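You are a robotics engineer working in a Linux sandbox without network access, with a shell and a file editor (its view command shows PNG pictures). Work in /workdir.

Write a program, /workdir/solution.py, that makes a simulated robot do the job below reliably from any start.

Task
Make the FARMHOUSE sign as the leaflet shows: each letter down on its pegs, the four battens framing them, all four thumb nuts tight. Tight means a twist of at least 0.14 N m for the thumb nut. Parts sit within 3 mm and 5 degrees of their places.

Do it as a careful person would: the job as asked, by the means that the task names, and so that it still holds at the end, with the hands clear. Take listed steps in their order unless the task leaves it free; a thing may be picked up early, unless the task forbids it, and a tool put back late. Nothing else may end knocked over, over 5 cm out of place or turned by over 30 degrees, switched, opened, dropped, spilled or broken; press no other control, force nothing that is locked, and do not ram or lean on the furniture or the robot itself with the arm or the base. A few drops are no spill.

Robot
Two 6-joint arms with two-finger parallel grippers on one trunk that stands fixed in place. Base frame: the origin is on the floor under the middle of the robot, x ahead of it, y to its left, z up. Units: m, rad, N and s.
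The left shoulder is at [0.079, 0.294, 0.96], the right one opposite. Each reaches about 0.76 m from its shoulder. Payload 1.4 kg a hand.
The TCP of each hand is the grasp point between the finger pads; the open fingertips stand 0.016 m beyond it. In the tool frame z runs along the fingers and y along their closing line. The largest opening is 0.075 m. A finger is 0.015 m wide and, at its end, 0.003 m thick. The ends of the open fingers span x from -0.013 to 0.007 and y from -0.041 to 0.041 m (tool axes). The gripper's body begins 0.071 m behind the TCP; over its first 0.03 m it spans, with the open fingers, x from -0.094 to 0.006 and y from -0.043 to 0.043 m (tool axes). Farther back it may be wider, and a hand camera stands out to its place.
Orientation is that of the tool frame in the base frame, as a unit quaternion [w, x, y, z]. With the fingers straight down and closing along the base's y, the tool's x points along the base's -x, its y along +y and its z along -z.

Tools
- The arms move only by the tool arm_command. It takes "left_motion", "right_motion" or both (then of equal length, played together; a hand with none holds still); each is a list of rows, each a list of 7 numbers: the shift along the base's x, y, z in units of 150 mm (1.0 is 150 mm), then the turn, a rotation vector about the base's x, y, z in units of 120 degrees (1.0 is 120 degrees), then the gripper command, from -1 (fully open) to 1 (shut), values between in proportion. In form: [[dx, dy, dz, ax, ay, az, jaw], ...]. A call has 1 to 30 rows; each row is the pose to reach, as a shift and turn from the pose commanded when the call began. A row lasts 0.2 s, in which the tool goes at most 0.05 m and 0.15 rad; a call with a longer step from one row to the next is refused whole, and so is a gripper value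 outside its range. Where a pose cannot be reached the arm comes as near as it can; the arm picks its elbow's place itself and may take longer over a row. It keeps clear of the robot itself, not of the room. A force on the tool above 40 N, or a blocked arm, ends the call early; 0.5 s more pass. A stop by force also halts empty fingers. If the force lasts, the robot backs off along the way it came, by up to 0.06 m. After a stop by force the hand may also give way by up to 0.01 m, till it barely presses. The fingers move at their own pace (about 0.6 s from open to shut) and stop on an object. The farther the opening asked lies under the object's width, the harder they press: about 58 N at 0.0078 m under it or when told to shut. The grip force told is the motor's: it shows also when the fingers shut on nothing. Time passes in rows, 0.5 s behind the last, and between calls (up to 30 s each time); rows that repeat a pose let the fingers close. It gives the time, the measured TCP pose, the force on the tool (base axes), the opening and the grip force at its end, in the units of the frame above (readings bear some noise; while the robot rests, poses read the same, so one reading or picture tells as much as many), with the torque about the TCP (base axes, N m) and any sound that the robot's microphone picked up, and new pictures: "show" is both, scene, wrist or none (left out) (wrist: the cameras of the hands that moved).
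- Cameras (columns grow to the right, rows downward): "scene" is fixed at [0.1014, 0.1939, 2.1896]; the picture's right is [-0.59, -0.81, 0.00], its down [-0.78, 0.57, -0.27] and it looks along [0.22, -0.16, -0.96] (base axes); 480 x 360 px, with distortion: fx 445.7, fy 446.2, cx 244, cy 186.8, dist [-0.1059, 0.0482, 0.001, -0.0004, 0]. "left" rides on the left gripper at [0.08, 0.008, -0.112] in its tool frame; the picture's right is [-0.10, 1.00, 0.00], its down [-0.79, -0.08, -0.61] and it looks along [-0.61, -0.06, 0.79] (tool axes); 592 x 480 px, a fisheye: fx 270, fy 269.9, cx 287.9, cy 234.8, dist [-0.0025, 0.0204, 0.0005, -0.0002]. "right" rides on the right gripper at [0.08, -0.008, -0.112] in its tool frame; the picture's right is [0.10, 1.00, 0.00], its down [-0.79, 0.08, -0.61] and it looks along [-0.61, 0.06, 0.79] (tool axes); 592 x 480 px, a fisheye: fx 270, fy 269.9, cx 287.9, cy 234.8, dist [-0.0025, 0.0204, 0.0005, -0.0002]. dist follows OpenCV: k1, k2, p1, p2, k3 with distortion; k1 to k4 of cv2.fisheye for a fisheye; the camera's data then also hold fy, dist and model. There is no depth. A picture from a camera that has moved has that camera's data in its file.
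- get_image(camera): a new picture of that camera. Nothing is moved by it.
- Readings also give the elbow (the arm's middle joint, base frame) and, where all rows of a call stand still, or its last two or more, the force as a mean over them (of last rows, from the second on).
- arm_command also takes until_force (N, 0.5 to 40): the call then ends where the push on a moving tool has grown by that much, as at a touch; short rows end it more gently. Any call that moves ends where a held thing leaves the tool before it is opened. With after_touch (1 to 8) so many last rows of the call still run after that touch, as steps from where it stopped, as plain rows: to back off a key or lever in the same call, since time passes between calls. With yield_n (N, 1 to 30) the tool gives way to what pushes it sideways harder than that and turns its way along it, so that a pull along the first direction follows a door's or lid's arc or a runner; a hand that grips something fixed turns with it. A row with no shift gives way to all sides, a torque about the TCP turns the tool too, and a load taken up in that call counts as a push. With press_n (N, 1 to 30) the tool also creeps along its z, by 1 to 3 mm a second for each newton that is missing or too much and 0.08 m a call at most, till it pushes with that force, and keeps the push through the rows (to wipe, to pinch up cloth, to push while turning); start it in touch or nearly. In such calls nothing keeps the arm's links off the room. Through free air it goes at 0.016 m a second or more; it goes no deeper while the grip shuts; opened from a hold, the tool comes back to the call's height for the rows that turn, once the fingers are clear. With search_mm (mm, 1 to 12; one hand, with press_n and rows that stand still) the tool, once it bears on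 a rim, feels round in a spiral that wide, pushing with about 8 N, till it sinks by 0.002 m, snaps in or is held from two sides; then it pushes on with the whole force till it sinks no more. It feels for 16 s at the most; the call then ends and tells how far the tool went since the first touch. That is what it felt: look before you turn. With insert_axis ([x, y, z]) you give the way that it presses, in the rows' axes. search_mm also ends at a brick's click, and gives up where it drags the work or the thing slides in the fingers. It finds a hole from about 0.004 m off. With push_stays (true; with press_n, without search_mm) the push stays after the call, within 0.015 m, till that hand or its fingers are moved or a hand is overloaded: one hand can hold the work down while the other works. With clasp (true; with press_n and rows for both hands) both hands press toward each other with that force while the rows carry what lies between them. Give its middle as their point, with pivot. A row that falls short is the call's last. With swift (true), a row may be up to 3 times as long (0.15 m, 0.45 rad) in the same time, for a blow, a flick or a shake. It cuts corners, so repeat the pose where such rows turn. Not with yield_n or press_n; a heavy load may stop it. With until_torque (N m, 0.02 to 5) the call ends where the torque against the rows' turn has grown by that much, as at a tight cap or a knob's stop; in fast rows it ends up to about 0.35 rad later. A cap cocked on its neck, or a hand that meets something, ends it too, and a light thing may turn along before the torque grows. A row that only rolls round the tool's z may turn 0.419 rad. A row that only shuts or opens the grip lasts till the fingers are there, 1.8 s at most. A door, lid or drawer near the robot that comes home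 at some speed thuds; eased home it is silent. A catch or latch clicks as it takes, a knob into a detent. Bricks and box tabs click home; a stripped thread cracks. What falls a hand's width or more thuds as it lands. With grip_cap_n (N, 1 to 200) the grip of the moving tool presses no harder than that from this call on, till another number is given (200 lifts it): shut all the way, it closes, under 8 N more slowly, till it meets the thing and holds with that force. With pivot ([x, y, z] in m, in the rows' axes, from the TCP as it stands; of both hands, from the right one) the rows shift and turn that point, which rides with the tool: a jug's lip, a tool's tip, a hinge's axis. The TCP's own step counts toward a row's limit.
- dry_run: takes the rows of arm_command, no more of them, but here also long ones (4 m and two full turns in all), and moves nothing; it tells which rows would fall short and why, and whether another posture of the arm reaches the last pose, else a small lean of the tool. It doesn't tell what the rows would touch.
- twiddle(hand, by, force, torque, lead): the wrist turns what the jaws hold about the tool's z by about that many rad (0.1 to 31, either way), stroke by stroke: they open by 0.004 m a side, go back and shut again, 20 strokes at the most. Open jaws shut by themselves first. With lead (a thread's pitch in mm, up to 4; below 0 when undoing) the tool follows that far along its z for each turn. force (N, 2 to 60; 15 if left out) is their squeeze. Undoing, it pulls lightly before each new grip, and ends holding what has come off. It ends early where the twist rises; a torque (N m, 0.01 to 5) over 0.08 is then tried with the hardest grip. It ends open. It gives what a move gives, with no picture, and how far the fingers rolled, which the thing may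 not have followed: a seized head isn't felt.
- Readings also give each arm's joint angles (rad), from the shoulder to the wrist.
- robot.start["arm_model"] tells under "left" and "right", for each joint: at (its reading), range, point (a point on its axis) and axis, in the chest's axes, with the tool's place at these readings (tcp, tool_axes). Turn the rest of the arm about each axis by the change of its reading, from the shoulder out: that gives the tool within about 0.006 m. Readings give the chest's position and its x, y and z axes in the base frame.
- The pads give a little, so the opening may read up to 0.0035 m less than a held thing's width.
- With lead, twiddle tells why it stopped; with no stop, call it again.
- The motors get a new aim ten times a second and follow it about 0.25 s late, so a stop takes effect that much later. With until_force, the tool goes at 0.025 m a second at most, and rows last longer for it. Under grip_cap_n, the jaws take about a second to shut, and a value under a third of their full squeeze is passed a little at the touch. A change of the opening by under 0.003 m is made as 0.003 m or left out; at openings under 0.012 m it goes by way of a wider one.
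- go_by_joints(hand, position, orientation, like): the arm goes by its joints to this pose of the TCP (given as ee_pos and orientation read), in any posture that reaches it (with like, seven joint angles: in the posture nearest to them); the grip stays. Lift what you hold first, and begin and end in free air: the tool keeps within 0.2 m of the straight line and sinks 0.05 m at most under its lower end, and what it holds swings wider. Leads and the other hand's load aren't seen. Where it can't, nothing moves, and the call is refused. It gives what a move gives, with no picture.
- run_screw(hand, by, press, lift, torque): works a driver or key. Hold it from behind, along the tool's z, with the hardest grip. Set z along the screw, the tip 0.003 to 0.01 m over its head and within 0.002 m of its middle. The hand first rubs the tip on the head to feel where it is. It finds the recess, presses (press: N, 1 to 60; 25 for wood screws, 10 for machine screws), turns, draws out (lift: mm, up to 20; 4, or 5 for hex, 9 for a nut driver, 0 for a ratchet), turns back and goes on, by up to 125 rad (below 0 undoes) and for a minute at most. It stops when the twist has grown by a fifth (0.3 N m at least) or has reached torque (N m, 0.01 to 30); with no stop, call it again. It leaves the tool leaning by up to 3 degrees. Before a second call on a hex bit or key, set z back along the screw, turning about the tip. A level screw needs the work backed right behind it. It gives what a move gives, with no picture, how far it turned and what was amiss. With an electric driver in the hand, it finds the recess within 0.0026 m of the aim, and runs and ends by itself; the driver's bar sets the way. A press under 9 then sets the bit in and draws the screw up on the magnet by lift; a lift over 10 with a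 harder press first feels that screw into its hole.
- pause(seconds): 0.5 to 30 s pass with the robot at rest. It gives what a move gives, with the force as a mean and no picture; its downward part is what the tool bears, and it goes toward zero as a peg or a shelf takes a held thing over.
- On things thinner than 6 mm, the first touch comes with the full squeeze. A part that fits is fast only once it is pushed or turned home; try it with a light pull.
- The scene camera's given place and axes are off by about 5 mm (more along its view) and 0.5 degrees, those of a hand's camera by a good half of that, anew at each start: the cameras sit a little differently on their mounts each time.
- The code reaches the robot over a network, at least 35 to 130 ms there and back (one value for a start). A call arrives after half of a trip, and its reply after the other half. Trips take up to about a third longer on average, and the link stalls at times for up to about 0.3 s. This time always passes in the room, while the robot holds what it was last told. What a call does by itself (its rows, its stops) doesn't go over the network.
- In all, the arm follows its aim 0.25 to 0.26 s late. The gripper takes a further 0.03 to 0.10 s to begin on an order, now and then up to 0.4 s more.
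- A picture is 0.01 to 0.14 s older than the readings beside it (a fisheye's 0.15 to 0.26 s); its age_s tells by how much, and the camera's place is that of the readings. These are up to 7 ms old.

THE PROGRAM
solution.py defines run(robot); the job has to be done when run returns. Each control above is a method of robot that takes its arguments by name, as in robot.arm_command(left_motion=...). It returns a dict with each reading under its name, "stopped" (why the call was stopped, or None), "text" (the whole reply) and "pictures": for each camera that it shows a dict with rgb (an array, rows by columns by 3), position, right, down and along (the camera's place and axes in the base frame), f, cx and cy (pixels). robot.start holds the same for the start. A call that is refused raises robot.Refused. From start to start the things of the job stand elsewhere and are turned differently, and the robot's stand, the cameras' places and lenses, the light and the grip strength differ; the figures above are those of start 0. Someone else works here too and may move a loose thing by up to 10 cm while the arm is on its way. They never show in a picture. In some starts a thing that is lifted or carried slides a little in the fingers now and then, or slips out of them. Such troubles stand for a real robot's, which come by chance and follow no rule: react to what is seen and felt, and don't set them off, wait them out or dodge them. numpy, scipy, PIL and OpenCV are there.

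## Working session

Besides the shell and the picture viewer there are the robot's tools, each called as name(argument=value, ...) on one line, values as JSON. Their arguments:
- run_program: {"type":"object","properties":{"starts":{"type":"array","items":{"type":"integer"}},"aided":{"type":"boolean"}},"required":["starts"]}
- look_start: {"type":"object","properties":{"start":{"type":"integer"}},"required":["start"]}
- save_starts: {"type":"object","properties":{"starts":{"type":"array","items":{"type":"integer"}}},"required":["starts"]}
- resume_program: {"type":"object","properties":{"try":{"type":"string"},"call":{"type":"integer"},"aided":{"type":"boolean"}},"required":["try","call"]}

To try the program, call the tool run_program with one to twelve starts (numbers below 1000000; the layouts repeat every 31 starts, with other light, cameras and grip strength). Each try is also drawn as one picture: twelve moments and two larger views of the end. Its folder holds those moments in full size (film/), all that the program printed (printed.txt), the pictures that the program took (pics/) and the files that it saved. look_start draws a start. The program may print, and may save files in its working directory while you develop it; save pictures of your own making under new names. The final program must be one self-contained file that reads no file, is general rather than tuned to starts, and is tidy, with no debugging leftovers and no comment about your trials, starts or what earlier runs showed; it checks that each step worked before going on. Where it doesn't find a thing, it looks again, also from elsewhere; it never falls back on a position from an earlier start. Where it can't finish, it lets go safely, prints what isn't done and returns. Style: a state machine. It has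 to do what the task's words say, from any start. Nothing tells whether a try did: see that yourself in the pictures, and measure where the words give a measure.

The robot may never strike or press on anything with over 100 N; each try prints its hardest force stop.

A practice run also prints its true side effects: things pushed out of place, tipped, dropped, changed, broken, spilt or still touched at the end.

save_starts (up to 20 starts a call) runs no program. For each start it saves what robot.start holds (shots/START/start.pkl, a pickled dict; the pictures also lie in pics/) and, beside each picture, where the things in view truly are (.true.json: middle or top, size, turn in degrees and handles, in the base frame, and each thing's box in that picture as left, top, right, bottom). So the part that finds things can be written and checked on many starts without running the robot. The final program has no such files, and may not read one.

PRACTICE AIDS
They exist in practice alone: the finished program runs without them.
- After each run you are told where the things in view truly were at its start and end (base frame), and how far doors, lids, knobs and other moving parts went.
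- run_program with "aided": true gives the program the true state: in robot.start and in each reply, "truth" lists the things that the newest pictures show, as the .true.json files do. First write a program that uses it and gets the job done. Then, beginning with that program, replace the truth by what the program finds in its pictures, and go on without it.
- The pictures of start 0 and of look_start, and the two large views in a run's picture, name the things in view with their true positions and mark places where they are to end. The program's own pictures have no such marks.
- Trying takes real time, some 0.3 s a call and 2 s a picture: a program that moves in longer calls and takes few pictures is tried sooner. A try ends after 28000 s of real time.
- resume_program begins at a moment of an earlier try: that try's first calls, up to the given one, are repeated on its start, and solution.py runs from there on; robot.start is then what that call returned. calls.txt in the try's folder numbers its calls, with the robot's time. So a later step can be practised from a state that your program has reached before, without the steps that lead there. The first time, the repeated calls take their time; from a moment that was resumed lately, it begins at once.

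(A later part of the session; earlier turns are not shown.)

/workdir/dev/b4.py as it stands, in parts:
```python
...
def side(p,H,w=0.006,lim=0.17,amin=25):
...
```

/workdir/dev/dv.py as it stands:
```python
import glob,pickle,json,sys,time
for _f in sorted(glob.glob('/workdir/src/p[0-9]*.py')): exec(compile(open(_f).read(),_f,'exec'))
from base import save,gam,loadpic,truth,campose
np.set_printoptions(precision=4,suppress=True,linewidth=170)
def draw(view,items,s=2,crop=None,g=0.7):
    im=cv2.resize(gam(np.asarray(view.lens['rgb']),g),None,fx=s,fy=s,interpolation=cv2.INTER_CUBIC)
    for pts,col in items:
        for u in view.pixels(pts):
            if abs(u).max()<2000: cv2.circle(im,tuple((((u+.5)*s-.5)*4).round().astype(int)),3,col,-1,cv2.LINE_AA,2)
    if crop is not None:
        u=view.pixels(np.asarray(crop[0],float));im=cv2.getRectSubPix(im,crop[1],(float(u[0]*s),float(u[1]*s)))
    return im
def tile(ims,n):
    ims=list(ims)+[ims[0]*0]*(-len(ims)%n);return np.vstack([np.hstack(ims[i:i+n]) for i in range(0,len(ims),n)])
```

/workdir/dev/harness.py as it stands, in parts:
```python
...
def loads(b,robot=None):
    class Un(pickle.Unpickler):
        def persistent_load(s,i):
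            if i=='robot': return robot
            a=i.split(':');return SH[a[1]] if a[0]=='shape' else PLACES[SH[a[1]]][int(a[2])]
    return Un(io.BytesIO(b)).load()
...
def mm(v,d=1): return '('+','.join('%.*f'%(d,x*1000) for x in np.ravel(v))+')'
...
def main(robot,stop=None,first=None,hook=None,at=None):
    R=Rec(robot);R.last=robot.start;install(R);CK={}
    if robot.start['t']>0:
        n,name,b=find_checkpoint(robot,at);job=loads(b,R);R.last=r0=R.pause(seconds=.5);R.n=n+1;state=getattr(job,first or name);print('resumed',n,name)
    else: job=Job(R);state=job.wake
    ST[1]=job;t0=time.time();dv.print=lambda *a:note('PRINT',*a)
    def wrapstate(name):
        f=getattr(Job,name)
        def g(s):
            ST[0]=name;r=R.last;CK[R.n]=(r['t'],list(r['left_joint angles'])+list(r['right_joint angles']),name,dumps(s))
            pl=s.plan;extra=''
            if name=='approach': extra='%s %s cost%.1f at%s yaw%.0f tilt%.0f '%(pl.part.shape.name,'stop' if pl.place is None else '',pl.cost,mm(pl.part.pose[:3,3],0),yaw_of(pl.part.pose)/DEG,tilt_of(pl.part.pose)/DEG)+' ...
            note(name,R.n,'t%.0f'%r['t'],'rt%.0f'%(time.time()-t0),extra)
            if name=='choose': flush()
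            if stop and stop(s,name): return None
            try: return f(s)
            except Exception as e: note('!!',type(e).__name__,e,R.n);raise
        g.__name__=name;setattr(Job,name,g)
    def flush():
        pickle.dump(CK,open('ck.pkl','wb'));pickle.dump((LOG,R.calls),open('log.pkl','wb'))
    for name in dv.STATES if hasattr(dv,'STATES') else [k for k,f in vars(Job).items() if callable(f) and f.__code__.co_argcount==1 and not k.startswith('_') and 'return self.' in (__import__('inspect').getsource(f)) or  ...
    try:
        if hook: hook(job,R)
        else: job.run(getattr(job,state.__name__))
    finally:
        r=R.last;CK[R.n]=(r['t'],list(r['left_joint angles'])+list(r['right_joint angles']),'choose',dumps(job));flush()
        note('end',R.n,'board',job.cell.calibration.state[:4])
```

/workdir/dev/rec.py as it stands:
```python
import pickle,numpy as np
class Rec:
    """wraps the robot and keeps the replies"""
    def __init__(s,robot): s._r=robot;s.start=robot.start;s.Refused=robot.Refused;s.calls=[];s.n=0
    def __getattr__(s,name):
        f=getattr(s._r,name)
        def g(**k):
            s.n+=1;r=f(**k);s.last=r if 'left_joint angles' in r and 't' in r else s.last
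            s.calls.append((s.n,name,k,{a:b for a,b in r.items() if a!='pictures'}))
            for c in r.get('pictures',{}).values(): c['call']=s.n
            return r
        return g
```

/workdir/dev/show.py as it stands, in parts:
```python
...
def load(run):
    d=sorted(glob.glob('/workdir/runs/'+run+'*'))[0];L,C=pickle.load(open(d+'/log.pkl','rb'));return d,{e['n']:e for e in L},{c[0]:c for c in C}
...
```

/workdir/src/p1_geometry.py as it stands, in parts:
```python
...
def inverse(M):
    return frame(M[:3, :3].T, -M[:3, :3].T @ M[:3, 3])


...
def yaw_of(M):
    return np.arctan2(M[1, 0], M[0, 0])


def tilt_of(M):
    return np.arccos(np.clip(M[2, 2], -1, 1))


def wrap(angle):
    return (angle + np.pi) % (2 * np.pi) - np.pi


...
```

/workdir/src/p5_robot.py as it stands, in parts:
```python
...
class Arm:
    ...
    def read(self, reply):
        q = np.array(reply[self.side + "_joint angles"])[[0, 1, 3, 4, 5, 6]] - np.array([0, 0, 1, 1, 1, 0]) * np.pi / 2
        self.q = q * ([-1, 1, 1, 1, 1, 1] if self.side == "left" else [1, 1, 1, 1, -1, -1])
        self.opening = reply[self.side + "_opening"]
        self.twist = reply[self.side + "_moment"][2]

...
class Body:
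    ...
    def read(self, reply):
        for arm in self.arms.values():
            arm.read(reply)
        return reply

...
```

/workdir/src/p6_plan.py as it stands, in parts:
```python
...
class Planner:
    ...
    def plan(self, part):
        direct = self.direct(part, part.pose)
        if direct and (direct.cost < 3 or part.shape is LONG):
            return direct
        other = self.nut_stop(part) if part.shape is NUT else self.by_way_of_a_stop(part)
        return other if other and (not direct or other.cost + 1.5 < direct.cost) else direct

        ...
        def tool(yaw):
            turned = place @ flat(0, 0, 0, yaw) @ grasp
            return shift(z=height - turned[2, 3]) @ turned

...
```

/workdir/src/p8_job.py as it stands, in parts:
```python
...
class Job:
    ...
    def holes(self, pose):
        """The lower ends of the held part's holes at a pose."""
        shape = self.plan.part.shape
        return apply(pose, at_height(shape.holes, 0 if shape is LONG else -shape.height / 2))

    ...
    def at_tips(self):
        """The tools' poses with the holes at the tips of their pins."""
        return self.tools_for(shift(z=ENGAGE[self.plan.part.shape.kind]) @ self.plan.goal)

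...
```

```bash
cd /workdir; t(){ awk -v a=$2 -v b=$3 '/^[a-z_]+ [0-9]+ t/{n=$2} n>=a&&n<=b' runs/031_start$1/trace.txt | grep -v "^at_tips\|^recover\|^let_go\|^choose\|^vet" | cut -c1-150; }; t 74 184 208; echo; t 82 183 205; echo; t 32 187 210; echo; t 79 196 216; echo; t 39 82 116
```

```text
approach 184 t326 rt1052 long batten  cost2.8 at(16,152,-1) yaw0 tilt0 left w20 o48 p10 l18 right w20 o36 p28 l-18
  see 187 l 0.79/256 (-0.5,-0.5,-0.2) o48.5
    fit long batten none
!! Lost the long batten does not show where it should be 187
PRINT approach: the long batten does not show where it should be
seek 189 t335 rt1068 
  see 192 r 0.91/828 (1.3,1.7,0.6) o36.6
  see 194 r 0.90/704 (1.9,0.1,-1.9) o36.6
approach 202 t349 rt1103 long batten  cost3.9 at(21,155,-1) yaw0 tilt0 left w20 o48 p9 l24 right w20 o36 p-11 l-24
  see 206 l 0.73/190 (1.3,0.5,0.9) o48.5
    fit long batten 0.95/197 (-9.7,2.4,-0.1) tilt0.7
  see 207 r 0.84/170 (-1.0,-0.5,-0.1) o36.6
    fit long batten 0.99/102 (-10.0,4.8,-4.2) tilt16.1
  see 209 l 0.71/82 (1.4,0.3,0.7) o48.5
    fit long batten 0.99/197 (0.6,-1.1,-0.3) tilt0.4
  see 210 r 0.80/99 (0.2,0.3,0.4) o36.6
    fit long batten 0.97/123 (0.3,-4.4,3.2) tilt1.0

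approach 183 t314 rt1078 long batten  cost2.4 at(16,157,-1) yaw0 tilt0 left w20 o48 p10 l18 right w20 o48 p10 l-18
  see 186 l 0.80/233 (-0.7,-1.7,0.5) o48.3
    fit long batten 0.83/131 (2.9,9.1,-4.6) tilt11.0
  see 187 r 0.88/237 (-0.7,-0.1,0.0) o48.6
    fit long batten none
!! Lost the long batten does not show where it should be 187
PRINT approach: the long batten does not show where it should be
seek 189 t324 rt1098 
  see 192 r 0.91/814 (1.7,1.7,-0.7) o48.6
approach 200 t333 rt1120 long batten  cost2.5 at(-2,161,-1) yaw-0 tilt0 left w20 o48 p19 l18 right w20 o48 p10 l-18
  see 203 l 0.80/269 (-1.4,-1.4,1.2) o48.3
    fit long batten 0.87/146 (3.6,-1.3,6.2) tilt4.9
  see 204 r 0.85/261 (-0.1,-1.6,-1.1) o48.6
    fit long batten 0.87/156 (10.7,2.7,1.7) tilt0.9
  see 206 l 0.85/184 (-0.8,-1.2,0.6) o48.3
    fit long batten 0.93/152 (2.9,0.5,-4.2) tilt1.2
  see 207 r 0.88/191 (-0.2,-1.0,-0.0) o48.6
    fit long batten 0.89/137 (3.7,0.1,0.2) tilt0.1

approach 187 t279 rt854 long batten  cost2.5 at(-1,150,-1) yaw-0 tilt0 left w20 o48 p28 l18 right w20 o48 p10 l-18
  see 190 l 0.89/347 (-0.9,-1.2,1.2) o48.3
    fit long batten 0.84/123 (-0.0,3.0,3.3) tilt2.9
  see 191 r 0.87/276 (1.1,-1.7,0.4) o48.6
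    fit long batten 0.85/161 (-1.6,5.8,-2.0) tilt0.7
  see 193 l 0.88/239 (-0.5,-0.6,1.3) o48.3
    fit long batten 0.90/125 (11.8,1.2,-3.1) tilt1.4
  see 194 r 0.89/217 (0.6,-0.6,0.6) o48.6
    fit long batten 0.85/145 (11.5,-0.7,1.8) tilt0.3
!! Trouble the long batten lies otherwise than planned 194
PRINT approach: the long batten lies otherwise than planned
approach 204 t292 rt889 long batten  cost2.7 at(10,155,-1) yaw-0 tilt0 left w20 o48 p38 l18 right w20 o48 p10 l-18
  see 207 l 0.77/513 (0.2,-0.4,0.2) o48.3
    fit long batten 0.95/133 (1.8,-0.8,-1.6) tilt0.8
  see 208 r 0.88/252 (0.4,-0.5,0.0) o48.6
    fit long batten 0.87/140 (0.2,0.2,0.8) tilt0.5
  see 210 l 0.75/362 (0.3,0.8,2.9) o48.3
    fit long batten 0.94/133 (-0.1,1.1,1.6) tilt0.6
  see 211 r 0.86/217 (-0.2,-0.9,0.7) o48.6
    fit long batten 0.87/132 (-0.8,0.2,0.5) tilt0.1

approach 196 t354 rt1192 long batten  cost2.3 at(7,155,-1) yaw-0 tilt0 left w20 o48 p10 l18 right w20 o48 p10 l-18
  see 199 l 0.81/220 (-1.1,0.7,0.4) o48.4
    fit long batten 0.88/139 (-6.1,0.4,9.5) tilt5.5
  see 200 r 0.80/224 (-0.8,0.9,0.6) o47.6
    fit long batten 0.93/147 (-2.8,13.1,-2.4) tilt1.2
!! Trouble the long batten lies otherwise than planned 200
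PRINT approach: the long batten lies otherwise than planned
approach 210 t364 rt1216 long batten  cost2.3 at(3,161,-1) yaw1 tilt0 left w20 o48 p10 l18 right w20 o48 p10 l-18
  see 213 l 0.81/209 (0.1,0.5,0.5) o48.4
    fit long batten 0.92/143 (0.2,1.8,4.6) tilt6.5
  see 214 r 0.80/229 (0.4,0.0,-0.4) o47.6
    fit long batten 0.91/146 (5.1,-1.2,4.7) tilt3.0
  see 216 l 0.81/166 (-0.2,-0.0,0.5) o48.4
    fit long batten 0.92/130 (-0.4,-0.4,-3.1) tilt1.6
  see 217 r 0.81/176 (0.1,-0.3,-0.3) o47.6
    fit long batten 0.86/148 (-0.2,0.3,-5.8) tilt0.5

approach 82 t144 rt265 short batten  cost3.7 at(-385,183,-4) yaw166 tilt11 left w20 o48 p2 l20
  see 86 l 0.00/0 (0.0,-0.0,-0.0) o47.9
    fit short batten none
!! Lost the short batten does not show where it should be 86
PRINT approach: the short batten does not show where it should be
seek 87 t153 rt277 
  see 90 l 0.97/101 (2.1,0.4,1.4) o47.9
approach 94 t159 rt288 short batten  cost4.4 at(-417,255,-9) yaw162 tilt0 left w20 o48 p8 l36
  see 98 l 0.00/0 (0.0,0.0,-0.0) o47.9
    fit short batten 0.96/178 (0.4,1.9,-7.0) (-0.6,-1.5,-5.5) tilt0.9
  see 100 l 0.00/0 (0.0,0.0,-0.0) o47.9
    fit short batten 0.92/170 (1.4,0.6,0.4) (1.5,1.0,-0.1) tilt0.5
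grip 101 t171 rt301 
    move 103 (-0.3,1.3,-0.4) F[-6.9, -0.1, 5.6]
!! Trouble the move ended early: stopped in row 2 (left hand): the held thing left the tool; the commanded pose is now the measured one 105
PRINT grip: the move ended early: stopped in row 2 (left hand): the held thing left the tool; the commanded pose is now the measured one
approach 116 t183 rt320 short batten  cost4.7 at(-415,256,-9) yaw164 tilt0 left w20 o48 p26 l-30
  see 120 l 0.00/0 (-0.0,0.0,-0.0) o47.9
    fit short batten none
!! Lost the short batten does not show where it should be 120
PRINT approach: the short batten does not show where it should be
```

```bash
cd /workdir; t(){ awk -v a=$2 -v b=$3 '/^[a-z_]+ [0-9]+ t/{n=$2} n>=a&&n<=b' runs/031_start$1/trace.txt | grep -v "^at_tips\|^recover\|^let_go\|^choose\|^vet" | cut -c1-150; }; t 75 168 247; cat dev/show.py; cat dev/lb4.py
```

```text
approach 168 t262 rt716 long batten  cost4.2 at(-26,204,-9) yaw0 tilt0 left w20 o48 p34 l30 right w20 o48 p0 l-30
  see 171 l 0.91/67 (1.1,-0.1,1.1) o48.5
    fit long batten 0.98/137 (-6.9,2.6,-0.2) tilt0.4
  see 172 r 0.82/49 (0.4,-3.7,1.8) o48.5
    fit long batten 0.81/126 (1.2,-5.0,-0.5) tilt0.4
  see 174 l 1.00/37 (-0.1,-1.7,2.1) o48.5
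    fit long batten 0.90/129 (0.9,0.3,2.0) tilt5.0
  see 175 r 0.80/39 (0.3,-3.2,0.7) o48.5
    fit long batten 0.98/163 (-5.9,0.1,2.6) tilt0.5
grip 177 t274 rt750 
    move 179 (0.2,-0.3,-1.6) F[1.5, 0.0, 6.7] (0.2,-0.6,-1.0) F[1.1, 0.4, 8.0]
    move 182 (-1.2,-5.0,-6.4) F[10.8, -1.7, -4.8] (-1.3,-4.2,-8.3) F[1.1, -0.2, -4.0]
carry 182 t282 rt772 
  see 183 l 1.00/17 (0.0,-0.2,0.3) o19.2
    fit long batten none
!! Lost the long batten does not show where it should be 183
PRINT carry: the long batten does not show where it should be
put_back 183 t282 rt776 
seek 192 t298 rt818 
  see 195 l 0.95/1096 (0.5,-3.5,-2.3) o29.1
survey 195 t308 rt839 
  see 198 r 0.92/945 (1.8,0.8,-0.2) o29.3
  see 200 r 0.94/682 (0.4,-1.6,-0.1) o29.3
  see 202 r 0.83/87 (-1.8,-1.7,-1.3) o29.3
  see 204 r 0.93/179 (-0.3,-0.5,0.2) o29.3
  see 206 r 1.00/20 (1.4,-2.8,-0.8) o29.3
drag 206 t335 rt901 
    move 208 (1.9,-0.3,-0.3) F[-2.0, 1.2, 2.6] (-0.6,-1.9,-4.4) F[1.2, -0.3, 1.6]
  see 210 l 0.00/0 (0.0,0.0,-0.0) o0.0
    fit long batten 0.94/179 (-0.6,6.3,-2.5) tilt0.3
  see 211 r 0.88/15 (-0.1,-0.7,0.9) o0.0
    fit long batten 0.88/94 (-11.7,-3.0,11.2) tilt6.0
    move 212 (1.4,-0.2,0.4) F[-12.2, 2.0, 2.9] (2.0,1.5,3.6) F[1.5, -0.8, 2.5]
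    move 213 (0.3,1.3,2.3) F[0.2, -1.6, 3.6]
    move 214 (-0.7,-1.3,-0.7) F[-2.4, -0.3, 3.9] (-0.7,-0.3,1.0) F[1.3, -0.7, 3.0]
    move 215 (-2.6,4.8,1.5) F[10.8, -2.6, -1.2] (-1.9,5.0,-0.5) F[10.1, 0.8, -0.9]
    move 217 (-2.7,-1.5,-6.2) F[6.3, -1.9, -2.9] (-0.1,-2.7,-6.5) F[-0.4, 0.3, -3.8]
seek 217 t356 rt956 
  see 222 l 0.94/1120 (0.5,-1.1,-1.1) o0.0
approach 230 t367 rt983 long batten  cost3.3 at(-37,173,-1) yaw0 tilt0 left w20 o48 p27 l24 right w20 o48 p-0 l-24
  see 233 l 0.86/162 (-0.3,-1.5,1.7) o48.5
    fit long batten 0.88/146 (7.5,13.7,-7.5) tilt0.5
  see 234 r 0.89/188 (-0.3,-1.3,1.2) o47.9
    fit long batten 0.93/164 (-1.8,6.7,-11.2) tilt4.3
!! Trouble the long batten lies otherwise than planned 234
PRINT approach: the long batten lies otherwise than planned
doubt 236 t379 rt1004 
seek 236 t379 rt1004 
  see 239 l 0.95/1099 (0.1,-0.5,-1.2) o48.5
approach 247 t388 rt1026 long batten  cost3.4 at(-37,173,-1) yaw0 tilt0 left w20 o48 p27 l24 right w20 o48 p-0 l-24
  see 250 l 0.81/143 (0.2,-1.0,1.3) o48.5
    fit long batten 0.87/139 (-8.1,4.6,10.5) tilt3.0
  see 251 r 0.89/202 (0.9,-1.1,1.7) o47.9
    fit long batten 0.92/153 (-3.1,8.2,-12.7) tilt5.9
!! Trouble the long batten lies otherwise than planned 251
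PRINT approach: the long batten lies otherwise than planned
from dv import *
from harness import SH,mm
def load(run):
    d=sorted(glob.glob('/workdir/runs/'+run+'*'))[0];L,C=pickle.load(open(d+'/log.pkl','rb'));return d,{e['n']:e for e in L},{c[0]:c for c in C}
def view(run,n,cache={}):
    if run not in cache:
        d,L,C=load(run);fs=sorted(f for f in glob.glob(d+'/pics/*.png') if not os.path.basename(f).startswith('000'));fs.sort(key=lambda f:int(os.path.basename(f).split('_')[0]))
        ns=[k for k,c in sorted(C.items()) if c[1]=='get_image'];cache[run]=(d,L,dict(zip(ns,fs[-len(ns):])))
    d,L,F=cache[run];e=L[n];c=loadpic(F[n]);v=View(c,e['tool'],e['mount'],e['opening'],np.ones(3) if e['gains'] is None else e['gains']);return v,e
import os
def overlay(run,n,s=3,size=(480,400),at=(0,0,0.0),dots=True,g=0.7):
    v,e=view(run,n);it=[]
    for name,p0,p in e['fits'][-1:] if dots==1 else e['fits'] if dots else []:
        sh=SH[name];P=p if p is not None else p0
        ed=v.visible_edges(sh.close_edges,P);it.append((apply(P,ed[:,:3]),(0,255,0) if p is not None else (255,0,0)))
    im=draw(v,it,s,(apply(v.tool,np.array(at)),size) if size else None,g);cv2.putText(im,str(n),(5,20),0,.7,(255,255,0),2);return im
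if __name__=='__main__':
    ims=[];s=3;size=(480,400);dots=1;run=None;at=(0,0,0.);cols=4;g=.7
    for a in sys.argv[1:]:
        if '=' in a: exec(a)
        elif '_' in a: run=a
        else: ims.append(overlay(run,int(a),s,size,at,dots,g))
    save('o',tile(ims,min(cols,len(ims))))
from show import *
from harness import loads
for run,a,b in [('030_start65',476,506),('030_start74',628,633),('030_start82',574,579),('030_start85',438,443),('030_start71',459,466),('030_start75',434,438),('030_start79',650,657),('030_start67',485,493)]:
    d,L,C=load(run);CK=pickle.load(open(d+'/ck.pkl','rb'));k=max(c for c in CK if c<=a);j=loads(CK[k][3]);print('==',run,CK[k][2])
    for n in range(a,b+1):
        c=C[n];r=c[3]
        if n in CK: print('  ',CK[n][2]);
        if c[1]=='arm_command':
            o=[]
            for s,arm in j.body.arms.items():
                arm.read(r);arm.command=arm.q;T=arm.tool
                tip=apply(T,np.array([[0,r[s+'_opening']/2,.016],[0,-r[s+'_opening']/2,.016]]));tip=tip[np.argsort(tip[:,1])]
                o.append('%s o%.1f tips%s F%s'%(s[0],r[s+'_opening']*1e3,mm(tip[:,1:],0),r[s+'_force']))
            print(n,*o,(r['stopped'] or '')[:40])
        elif n in L and L[n]['fits']:
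            e=L[n];f=e['fits'][0][2]
            if f is not None:
                p=inverse(f)@e['tool'];q=apply(f,[p[0,3],0,0]);print(n,'see',e['side'][0],'batten yz',mm(q[1:],0),'roll %.0f'%(np.arcsin(f[1,2])/DEG),'tool-model',mm(e['tool'][:3,3]-e['model'][:3,3],0))
        if run.endswith('65') and n==481: j=loads(CK[494][3])
```

```bash
cd /workdir/dev; python3 show.py "at=(0,0,0.0)" "size=(640,500)" s=2 cols=3 031_start75 174 175 183 031_start82 186 187 031_start79 217
```

```text
(no output)
```

View /workdir/v/o.png

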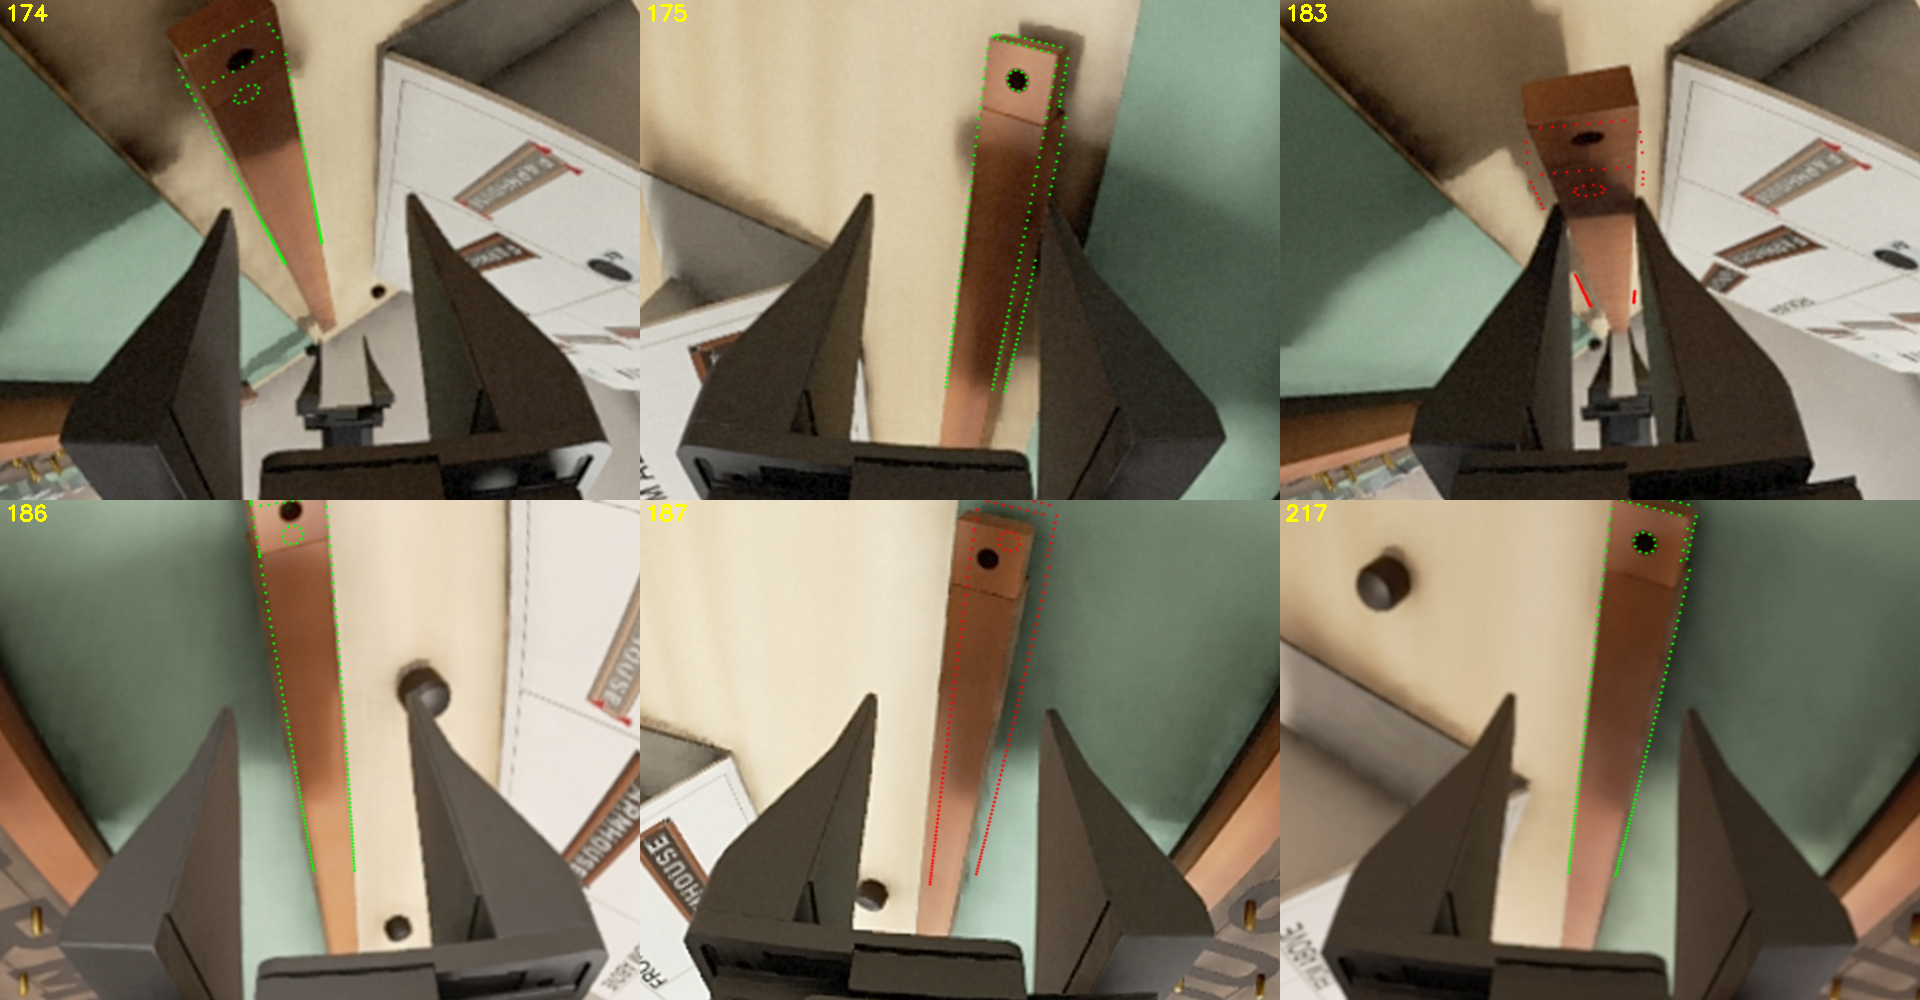

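```bash
cd /workdir/dev; python3 - <<'E'
s=open('harness.py').read()
s=s.replace("and 'return self.' in (__import__('inspect').getsource(f)) or","and k not in('at_tips','all_pinned') and 'return self.' in (__import__('inspect').getsource(f)) or")
open('harness.py','w').write(s)
E
cat > rb1.py <<'E'
from show import *
from harness import loads
def go(run,a=0,b=9999):
    d,L,C=load(run);CK=pickle.load(open(d+'/ck.pkl','rb'));print('==',run)
    lines=[l.split() for l in open(d+'/trace.txt')];ns=[int(l[1]) for l in lines if l[0]=='rub']
    for n0 in ns:
        if not a<=n0<=b: continue
        j=loads(CK[n0][3]);over=j.at_tips();ax=j.plan.goal[:3,:3];h=j.holes(j.plan.part.pose)-j.holes(j.plan.goal)
        print(n0,j.plan.part.shape.name,'att',j.attempts,'holes',*[mm(x@ax) for x in h],'tilt %.1f'%(tilt_of(j.plan.part.pose)/DEG),'elbow',[round(x.q[2]/DEG) for x in over])
        n=n0
        while n==n0 or (n in C and C[n][1]=='arm_command' and (n-1==n0 or CK.get(n-1,[0,0,'at_tips'])[2]=='at_tips') and n<n0+9):
            r=C[n][3];o=[]
            for arm in over:
                arm.read(r);o.append('%s%s y%.1f'%(arm.side[0],mm((arm.tool-over[arm])[:3,3]@ax),wrap(yaw_of(arm.tool@inverse(over[arm])))/DEG))
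            print('   ',n,*o);n+=1
        print('    ->',[l[0] for l in lines if l[0] in('seat','retry','interlock') and int(l[1])>=n0][0])
if __name__=='__main__':
    for s in sys.argv[2:]: go(sys.argv[1]+'_start'+s)
E
python3 rb1.py 031 74 71 79
```

```text
== 031_start74
70 short batten att 0 holes (-3.5,0.7,33.4) (-3.5,0.9,32.7) tilt 0.5 elbow [4]
    70 r(-1.7,0.8,-1.3) y0.1
    71 r(-0.2,4.2,-1.2) y-0.2
    72 r(-2.8,-1.4,-0.9) y0.2
    73 r(0.4,4.1,-1.2) y-0.2
    74 r(-3.4,-1.7,-0.9) y0.2
    75 r(0.6,4.1,-1.5) y-0.2
    76 r(-3.8,-3.1,-0.5) y0.2
    77 r(0.3,5.1,-1.1) y-0.1
    78 r(-2.8,1.0,-0.4) y0.1
    -> retry
83 short batten att 1 holes (-2.5,-1.1,32.0) (-2.5,-0.8,32.5) tilt 0.2 elbow [4]
    83 r(-0.9,-0.2,-0.9) y-0.1
    84 r(-2.7,-4.4,-0.9) y-0.2
    85 r(-2.2,2.3,-0.8) y0.1
    86 r(-5.3,-3.9,-0.9) y0.4
    87 r(-2.0,2.3,-1.2) y-0.0
    88 r(-5.5,-4.6,-0.5) y0.0
    89 r(-1.2,3.3,-1.1) y-0.3
    90 r(-4.6,-4.7,-1.3) y0.0
    91 r(-4.1,-0.7,-0.8) y-0.3
    -> retry
96 short batten att 2 holes (-0.1,1.1,32.1) (-0.1,0.8,32.0) tilt 0.5 elbow [5]
    96 r(0.2,0.3,-10.0) y-0.2
    97 r(0.6,1.4,-29.5) y0.0
    -> seat
120 short batten att 0 holes (1.6,-0.1,32.5) (1.6,0.1,32.8) tilt 0.3 elbow [3]
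    120 l(0.3,0.2,-7.5) y0.1
    121 l(-0.7,1.6,-29.6) y0.0
    -> seat
155 long batten att 0 holes (1.1,-0.9,22.1) (1.1,-0.7,26.5) tilt 0.9 elbow [-13, -13]
    155 l(0.5,-2.3,-2.5) y-0.1 r(0.6,-2.3,-1.6) y-0.2
    156 l(4.5,-2.4,-2.3) y-0.6 r(4.5,-2.0,-1.5) y-0.6
    157 l(-1.2,-3.6,-3.1) y0.1 r(-2.0,-4.2,-2.3) y-0.1
    158 l(5.6,0.3,-5.5) y-0.6 r(5.5,-0.3,-2.1) y-0.6
    159 l(-3.5,-1.2,-12.8) y0.3 r(-2.9,-2.9,-3.0) y-0.0
    160 l(4.0,-2.7,-14.9) y-0.4 r(4.4,-0.1,-2.2) y-0.4
    161 l(-3.1,-2.3,-16.3) y0.2 r(-3.8,-3.6,-3.4) y0.0
    162 l(3.9,-2.3,-16.3) y-0.4 r(3.7,-0.2,-2.0) y-0.4
    163 l(-0.3,-3.3,-16.9) y-0.0 r(2.0,-1.4,-3.0) y-0.5
    -> retry
170 long batten att 1 holes (-1.8,-1.0,-4.1) (-2.5,1.1,24.0) tilt 2.8 elbow [-12, -15]
    170 l(-3.1,-1.4,-22.2) y0.1 r(-3.5,0.3,-9.2) y0.1
    171 l(-0.1,2.7,-17.2) y-0.1 r(-0.2,3.2,-20.2) y-0.2
    -> interlock
229 long batten att 0 holes (0.9,-0.3,22.2) (0.9,-0.9,23.8) tilt 0.2 elbow [16, 22]
    229 l(1.1,0.2,-8.8) y0.0 r(0.5,-0.0,-7.7) y-0.1
    230 l(-0.1,-0.5,-21.0) y0.2 r(-2.1,-1.6,-20.3) y0.1
    -> interlock
== 031_start71
76 short batten att 0 holes (0.7,0.3,30.5) (0.7,0.5,29.9) tilt 0.8 elbow [-23]
    76 l(-1.4,-1.0,-10.4) y-0.2
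    77 l(-1.0,1.7,-28.9) y0.0
    -> seat
107 short batten att 0 holes (0.8,-0.1,30.3) (0.8,-0.2,29.1) tilt 0.6 elbow [-20]
    107 r(-0.7,0.3,-10.1) y0.0
    108 r(0.2,-1.2,-23.9) y-0.2
    109 r(0.0,0.4,-21.7) y-0.1
    110 r(0.1,-1.5,-21.2) y-0.3
    111 r(1.3,1.0,-23.8) y0.4
    112 r(0.5,-0.2,-22.2) y0.1
    113 r(-1.4,1.3,-21.6) y0.2
    114 r(-1.3,0.5,-24.2) y0.3
    115 r(-1.4,2.7,12.4) y0.2
    -> seat
123 short batten att 1 holes (1.4,1.0,32.9) (1.4,1.1,31.4) tilt 0.8 elbow [-20]
    123 r(0.1,0.3,-12.0) y-0.2
    124 r(0.4,-1.8,-22.7) y-0.0
    125 r(0.3,-1.2,-21.4) y0.1
    126 r(0.3,-1.7,-20.2) y-0.1
    127 r(0.5,-0.8,-23.7) y0.1
    128 r(0.3,-1.6,-20.4) y-0.0
    129 r(-1.2,-1.6,-20.3) y-0.2
    130 r(-0.7,0.1,-23.5) y0.2
    131 r(-2.9,-0.5,10.6) y0.2
    -> seat
137 short batten att 2 holes (1.5,0.3,32.7) (1.5,0.7,33.2) tilt 0.3 elbow [-17]
    137 r(-0.7,1.1,-10.6) y0.3
    138 r(-0.6,-3.3,-24.3) y-0.4
    139 r(0.2,-2.8,-20.0) y-0.2
    140 r(-0.1,-2.7,-20.0) y-0.4
    141 r(-0.5,0.6,-23.8) y0.1
    142 r(0.1,-0.9,-21.1) y-0.1
    143 r(-4.9,-0.2,-20.9) y-0.1
    144 r(-5.0,-0.6,-24.3) y-0.2
    145 r(-2.9,-4.0,10.4) y0.1
    -> seat
153 short batten att 3 holes (2.6,-0.3,33.7) (2.6,-0.2,34.4) tilt 0.4 elbow [-16]
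    153 r(-0.9,-0.1,-9.2) y-0.1
    154 r(0.1,1.2,-24.6) y0.2
    155 r(-1.1,0.2,-22.7) y0.1
    156 r(-0.5,0.2,-21.4) y0.1
    157 r(-0.8,3.1,-24.8) y0.4
    -> seat
205 long batten att 0 holes (-0.0,0.4,20.4) (-0.0,0.3,20.3) tilt 2.5 elbow [-43, -38]
    205 l(-0.0,1.2,-10.3) y0.0 r(-2.6,0.5,-11.7) y0.1
    206 l(3.3,1.8,-18.6) y-0.4 r(3.1,2.9,-19.4) y-0.1
    -> interlock
== 031_start79
92 short batten att 0 holes (0.5,0.3,29.9) (0.5,0.4,29.5) tilt 0.3 elbow [44]
    92 r(0.4,0.1,-0.4) y0.2
    93 r(0.7,4.3,-0.3) y0.6
    94 r(-0.5,-3.3,-1.3) y0.3
    95 r(1.5,4.1,-0.3) y0.3
    96 r(-0.2,-5.7,-1.6) y-0.0
    97 r(2.0,5.9,-1.2) y0.8
    98 r(0.9,-3.9,-1.9) y-0.3
    99 r(1.8,5.0,-1.6) y0.4
    100 r(2.1,0.8,-1.8) y-0.1
    -> retry
107 short batten att 1 holes (1.7,0.9,31.0) (1.7,0.8,30.7) tilt 0.3 elbow [43]
    107 r(0.5,-0.2,-1.6) y-0.2
    108 r(0.1,-3.0,-1.8) y-0.4
    109 r(1.1,3.8,-1.4) y0.1
    110 r(-0.2,-5.7,-2.4) y-0.6
    111 r(1.3,5.2,-1.8) y0.2
    112 r(0.4,-7.0,-2.4) y-0.8
    113 r(2.3,4.0,-2.7) y-0.0
    114 r(-13.0,-5.7,-11.8) y-1.7
    115 r(-12.3,-2.8,-11.5) y-1.3
    -> seat
141 short batten att 0 holes (1.2,0.5,31.1) (1.2,0.5,31.0) tilt 0.8 elbow [-1]
    141 l(-1.1,-0.7,-8.5) y-0.0
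    142 l(-0.6,-1.9,-28.5) y-0.4
    -> seat
174 long batten att 0 holes (0.6,-0.6,24.7) (0.6,-1.0,22.7) tilt 0.3 elbow [-24, -14]
    174 l(2.6,-2.4,-0.6) y-0.2 r(1.6,-1.6,-2.5) y-0.0
    175 l(4.3,-1.3,-0.5) y-0.4 r(4.4,-0.6,-2.4) y-0.1
    176 l(-2.1,-4.2,-1.1) y0.2 r(-2.2,-3.0,-2.5) y0.4
    177 l(4.4,-1.1,-0.1) y-0.4 r(4.4,-0.0,-2.4) y0.0
    178 l(-2.0,-3.5,-0.6) y0.2 r(-2.2,-3.7,-2.9) y0.4
    179 l(3.4,-0.5,-0.1) y-0.4 r(4.3,0.5,-2.4) y0.0
    180 l(-1.6,-4.1,-0.6) y0.2 r(-2.6,-3.7,-2.9) y0.4
    181 l(3.9,2.9,-14.1) y-0.5 r(4.2,1.9,-4.7) y0.0
    182 l(0.2,-1.1,-16.8) y-0.3 r(-0.2,-1.3,-9.8) y0.1
    -> interlock
234 long batten att 0 holes (-0.4,-0.9,23.3) (-0.4,-1.6,24.4) tilt 0.9 elbow [15, 24]
    234 l(-0.6,-0.2,-8.0) y-0.2 r(0.1,-1.8,-0.8) y-0.4
    235 l(3.9,-0.6,-11.9) y-0.6 r(4.0,-1.2,-1.3) y-0.6
    236 l(-1.5,-0.5,-12.3) y-0.0 r(-0.6,-3.9,-1.3) y-0.2
    237 l(3.9,-0.5,-12.5) y-0.6 r(3.5,-0.7,-1.3) y-0.5
    238 l(-1.7,-1.1,-13.4) y-0.0 r(-0.5,-4.9,-1.6) y-0.2
    239 l(3.5,-0.5,-13.6) y-0.5 r(3.7,-0.7,-1.2) y-0.4
    240 l(-1.7,-1.0,-13.4) y-0.1 r(-1.7,-4.2,-1.3) y0.1
    241 l(3.8,-0.5,-14.4) y-0.5 r(4.3,-0.6,-1.3) y-0.5
    242 l(2.4,-1.2,-14.3) y-0.4 r(2.6,-1.8,-1.3) y-0.5
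    -> retry
249 long batten att 1 holes (-0.0,-0.3,2.3) (-0.4,1.1,24.6) tilt 2.4 elbow [16, 24]
    249 l(-0.9,-0.6,-16.1) y0.0 r(-0.3,-0.8,-6.3) y0.1
    250 l(0.4,-1.2,-20.3) y0.1 r(2.1,-0.6,-20.0) y-0.0
    -> interlock
```

```bash
cd /workdir/dev; python3 rb1.py 031 67 85 65 75 16 39 82 32 89 > /tmp/rb.txt; awk '/^==/{print; next} /^[0-9]/{printf "%s\n     ", $0; next} /->/{print $0; next} {o=""; for(i=2;i<=NF;i+=2){split($i,a,","); sub(/\)/,"",a[3]); o=o (i>2?"/":"") int(a[3])}; if(first!=$1-1){printf "%s %s %s | ", $2,$4,""}; first=$1; printf "%s ", o}' /tmp/rb.txt
```

```text
== 031_start67
68 short batten att 0 holes (1.1,-1.1,31.3) (1.1,-1.0,31.3) tilt 0.4 elbow [-20]
     r(-0.9,-0.8,-11.3)   | -11 -28     -> seat
95 short batten att 0 holes (-1.7,0.6,29.7) (-1.7,0.2,30.3) tilt 1.4 elbow [17]
     l(-0.7,1.5,-6.2)   | -6 -30     -> seat
252 long batten att 0 holes (-0.3,-1.4,22.0) (-0.3,-2.6,19.9) tilt 0.5 elbow [-39, -53]
     l(-0.9,-1.3,0.0) r(0.3,-2.8,-0.2)  | 0/0 0/0 0/0 -10/-1 -15/-6 -15/-6     -> interlock
300 long batten att 0 holes (0.4,-1.4,22.8) (0.4,-1.2,23.3) tilt 4.7 elbow [9, 3]
     l(-0.1,0.4,-1.8) r(0.1,-0.9,-0.0)  | -1/0 -1/0 -2/0 -1/0 -2/0 -9/-9 -10/-9     -> interlock
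== 031_start85
90 short batten att 0 holes (1.9,0.6,33.0) (1.9,0.3,34.8) tilt 1.2 elbow [-14]
     l(0.1,0.1,-10.4)   | -10 -27     -> seat
119 short batten att 0 holes (1.6,-0.3,32.8) (1.6,-0.1,33.3) tilt 0.3 elbow [1]
     r(0.5,-0.0,-9.1)   | -9 -23 -20 -18 -23 -20 -20 -23 11     -> seat
135 short batten att 1 holes (2.2,1.1,32.3) (2.2,1.3,32.5) tilt 0.1 elbow [2]
     r(0.9,1.0,-8.3)   | -8 -24 -21 -20 -23 -20 -20 -24 12     -> seat
147 short batten att 2 holes (1.2,0.2,32.7) (1.2,-0.3,33.0) tilt 0.4 elbow [4]
     r(-0.0,-1.0,-7.8)   | -7 -25     -> seat
== 031_start65
85 short batten att 0 holes (1.2,-0.6,30.4) (1.2,-0.6,29.7) tilt 1.0 elbow [-1]
     l(0.6,-1.4,-8.4)   | -8 -28     -> seat
111 short batten att 0 holes (1.5,0.6,31.7) (1.5,0.7,31.5) tilt 0.1 elbow [1]
     r(-0.2,-0.8,-7.1)   | -7 -28     -> seat
149 long batten att 0 holes (0.5,-0.3,23.8) (0.5,-1.1,23.3) tilt 1.6 elbow [-26, -18]
     l(0.3,-0.6,-4.2) r(0.5,-1.7,-2.1)  | -4/-2 -16/-2 -16/-3 -17/-2 -16/-3 -16/-2 -16/-2 -16/-2 -17/-3     -> retry
161 long batten att 1 holes (0.8,-0.3,0.1) (0.4,2.1,21.3) tilt 2.1 elbow [-25, -23]
     l(-0.6,-0.5,-18.3) r(-0.8,3.0,-2.4)  | -18/-2 -18/-3 -18/-2 -18/-2 -18/-2 -17/-2 -17/-2 -18/-2 -17/-2     -> retry
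224 long batten att 0 holes (0.2,-1.1,21.7) (0.2,-0.9,20.5) tilt 2.2 elbow [-24, -23]
     l(-0.1,-0.2,-14.9) r(1.2,-0.7,-3.2)  | -14/-3 -17/-3 -17/-3 -16/-3 -16/-3 -17/-3 -17/-10 -17/-10     -> interlock
== 031_start75
70 short batten att 0 holes (2.0,-1.4,31.6) (2.0,-1.4,31.9) tilt 0.2 elbow [16]
     r(-0.8,-1.4,-7.9)   | -7 -30     -> seat
96 short batten att 0 holes (0.1,-0.8,29.8) (0.1,-1.0,30.1) tilt 1.0 elbow [-20]
     l(-1.2,-1.4,-8.7)   | -8 -28     -> seat
143 long batten att 0 holes (-1.3,-1.5,22.7) (-1.3,-0.1,20.2) tilt 3.2 elbow [-34, -36]
     l(0.5,-3.3,-1.7) r(-0.5,-0.3,-1.5)  | -1/-1 -2/-16 -3/-16 -2/-15 -3/-16 -2/-15 -4/-16 -9/-16 -10/-17     -> interlock
== 031_start16
69 short batten att 0 holes (1.5,-1.1,31.4) (1.5,-0.8,30.9) tilt 0.4 elbow [1]
     r(-0.1,-0.8,-8.2)   | -8 -28     -> seat
93 short batten att 0 holes (1.9,-0.1,33.3) (1.9,-0.2,33.3) tilt 0.6 elbow [-1]
     l(0.5,0.2,-9.5)   | -9 -28     -> seat
126 long batten att 0 holes (0.8,-0.1,24.1) (0.8,-0.7,23.8) tilt 1.0 elbow [-20, -15]
     l(3.0,-1.7,-1.8) r(1.8,-1.7,-1.6)  | -1/-1 -12/-2 -13/-3 -14/-2 -16/-3 -16/-2 -17/-3 -17/-2 -17/-2     -> retry
141 long batten att 1 holes (0.2,-0.7,0.6) (-0.4,-0.8,25.3) tilt 2.5 elbow [-19, -17]
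     l(-0.8,-0.9,-17.1) r(-1.6,-1.2,-2.8)  | -17/-2 -18/-15 -18/-15     -> interlock
182 long batten att 0 holes (-0.2,-1.4,24.3) (-0.2,-0.7,23.6) tilt 0.6 elbow [23, 27]
     l(0.1,-2.2,-2.2) r(0.3,-1.2,-0.7)  | -2/0 -1/0 -3/-1 -8/-6 -9/-7     -> interlock
== 031_start39
72 short batten att 0 holes (1.4,-0.6,32.8) (1.4,-0.8,33.0) tilt 0.9 elbow [-5]
     r(-1.1,-1.3,-8.8)   | -8 -29     -> seat
== 031_start82
73 short batten att 0 holes (1.6,-0.2,31.7) (1.6,0.0,32.2) tilt 0.3 elbow [37]
     r(-0.3,1.5,-1.5)   | -1 -1 -2 -2 -1 -1 -2 -2 -2     -> retry
88 short batten att 1 holes (1.6,-0.1,31.2) (1.6,-0.5,31.3) tilt 0.7 elbow [36]
     r(0.6,0.6,-1.2)   | -1 -9 -10     -> seat
115 short batten att 0 holes (1.6,0.2,31.3) (1.6,-0.1,30.7) tilt 0.3 elbow [38]
     l(-0.1,-0.7,-1.3)   | -1 -2 -9 -9     -> seat
151 long batten att 0 holes (-0.1,-1.1,26.4) (-0.1,0.7,22.2) tilt 0.4 elbow [-14, -21]
     l(1.0,-2.2,-3.3) r(0.2,-0.2,-10.1)  | -3/-10 -3/-10 -4/-10 -3/-10 -4/-10 -3/-10 -4/-10 -3/-10 -4/-10     -> retry
166 long batten att 1 holes (0.3,0.2,20.7) (0.2,-0.5,10.2) tilt 1.2 elbow [-14, -21]
     l(2.5,0.0,-10.7) r(1.7,-0.8,-8.7)  | -10/-8 -10/-10 -10/-8 -5/-7 -20/-18     -> interlock
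227 long batten att 0 holes (0.5,-0.1,21.1) (0.5,-0.2,23.6) tilt 1.8 elbow [19, 18]
     l(0.0,0.4,-8.9) r(-0.8,0.3,-8.0)  | -8/-8 -21/-19     -> interlock
== 031_start32
73 short batten att 0 holes (2.3,-1.2,32.0) (2.3,-1.3,31.8) tilt 0.3 elbow [-4]
     r(0.1,-1.8,-8.8)   | -8 -29     -> seat
99 short batten att 0 holes (1.9,-0.6,32.1) (1.9,-0.8,32.5) tilt 0.2 elbow [-10]
     l(0.9,0.1,-10.0)   | -10 -27     -> seat
142 long batten att 0 holes (-0.2,-1.2,23.1) (-0.2,-2.2,21.6) tilt 2.7 elbow [-25, -24]
     l(1.7,-0.8,-10.2) r(1.4,-2.4,-2.7)  | -10/-2 -13/-2 -16/-3 -16/-2 -17/-3 -17/-2 -17/-3 -16/-2 -17/-2     -> retry
166 long batten att 1 holes (0.1,-0.7,0.4) (-0.2,0.0,20.1) tilt 2.2 elbow [-25, -25]
     l(-0.8,-0.7,-17.5) r(-0.3,0.0,-2.2)  | -17/-2 -17/-3 -17/-3 -18/-4 -17/-5     -> interlock
231 long batten att 0 holes (-0.6,-1.2,22.9) (-0.6,-1.6,23.2) tilt 0.9 elbow [22, 20]
     l(0.2,-2.5,-0.9) r(1.8,-2.9,-1.0)  | 0/-1 0/0 -1/-1 -1/0 -2/-1 0/0 -2/-1 0/0 -1/-1     -> retry
246 long batten att 1 holes (-1.1,0.8,24.3) (-1.1,1.9,21.6) tilt 1.2 elbow [22, 20]
     l(-2.3,0.3,-2.6) r(-1.3,1.2,-0.6)  | -2/0 -3/-1 -2/0 -3/-1 -1/0 -3/-1 -1/0 -2/-1 -2/0     -> retry
261 long batten att 2 holes (0.8,-0.9,24.6) (0.8,-0.4,24.2) tilt 0.4 elbow [21, 19]
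     l(0.9,-1.5,-1.8) r(2.0,-2.3,-0.8)  | -1/0 -1/-8 -2/-9 -2/-10 -9/-13 -9/-13     -> interlock
== 031_start89
66 short batten att 0 holes (1.6,0.2,30.9) (1.6,-0.3,31.9) tilt 0.5 elbow [3]
     r(0.1,0.0,-7.6)   | -7 -28     -> seat
92 short batten att 0 holes (0.8,-0.3,30.9) (0.8,0.6,32.0) tilt 1.4 elbow [0]
     l(-1.3,-0.1,-8.5)   | -8 -27     -> seat
128 long batten att 0 holes (0.7,-1.4,23.9) (0.7,-1.4,22.1) tilt 1.5 elbow [-21, -15]
     l(1.5,-2.7,-0.6) r(-0.2,-2.9,-2.4)  | 0/-2 0/-2 0/-2 0/-2 0/-2 0/-1 0/-2 0/-1 0/-2     -> retry
143 long batten att 1 holes (-0.4,0.3,23.0) (-0.4,-0.2,22.8) tilt 0.7 elbow [-20, -14]
     l(-0.7,0.1,-12.0) r(-1.2,-1.5,-2.5)  | -12/-2 -15/-3 -16/-3 -18/-3 -16/-2 -17/-3 -16/-2 -17/-3 -17/-3     -> retry
155 long batten att 2 holes (-0.2,-0.3,0.5) (-0.8,-0.5,26.5) tilt 2.7 elbow [-20, -14]
     l(-0.9,-0.5,-16.8) r(-0.5,-0.9,-3.5)  | -16/-3 -17/-3 -17/-3 -17/-2 -17/-3 -16/-2 -17/-3 -17/-2 -17/-10     -> interlock
207 long batten att 0 holes (-0.6,-0.2,23.9) (-0.6,0.6,23.9) tilt 2.3 elbow [18, 22]
     l(0.2,-1.4,-2.1) r(-0.3,0.5,-0.9)  | -2/0 -1/0 -2/0 -1/0 -10/-11 -10/-10     -> interlock
```

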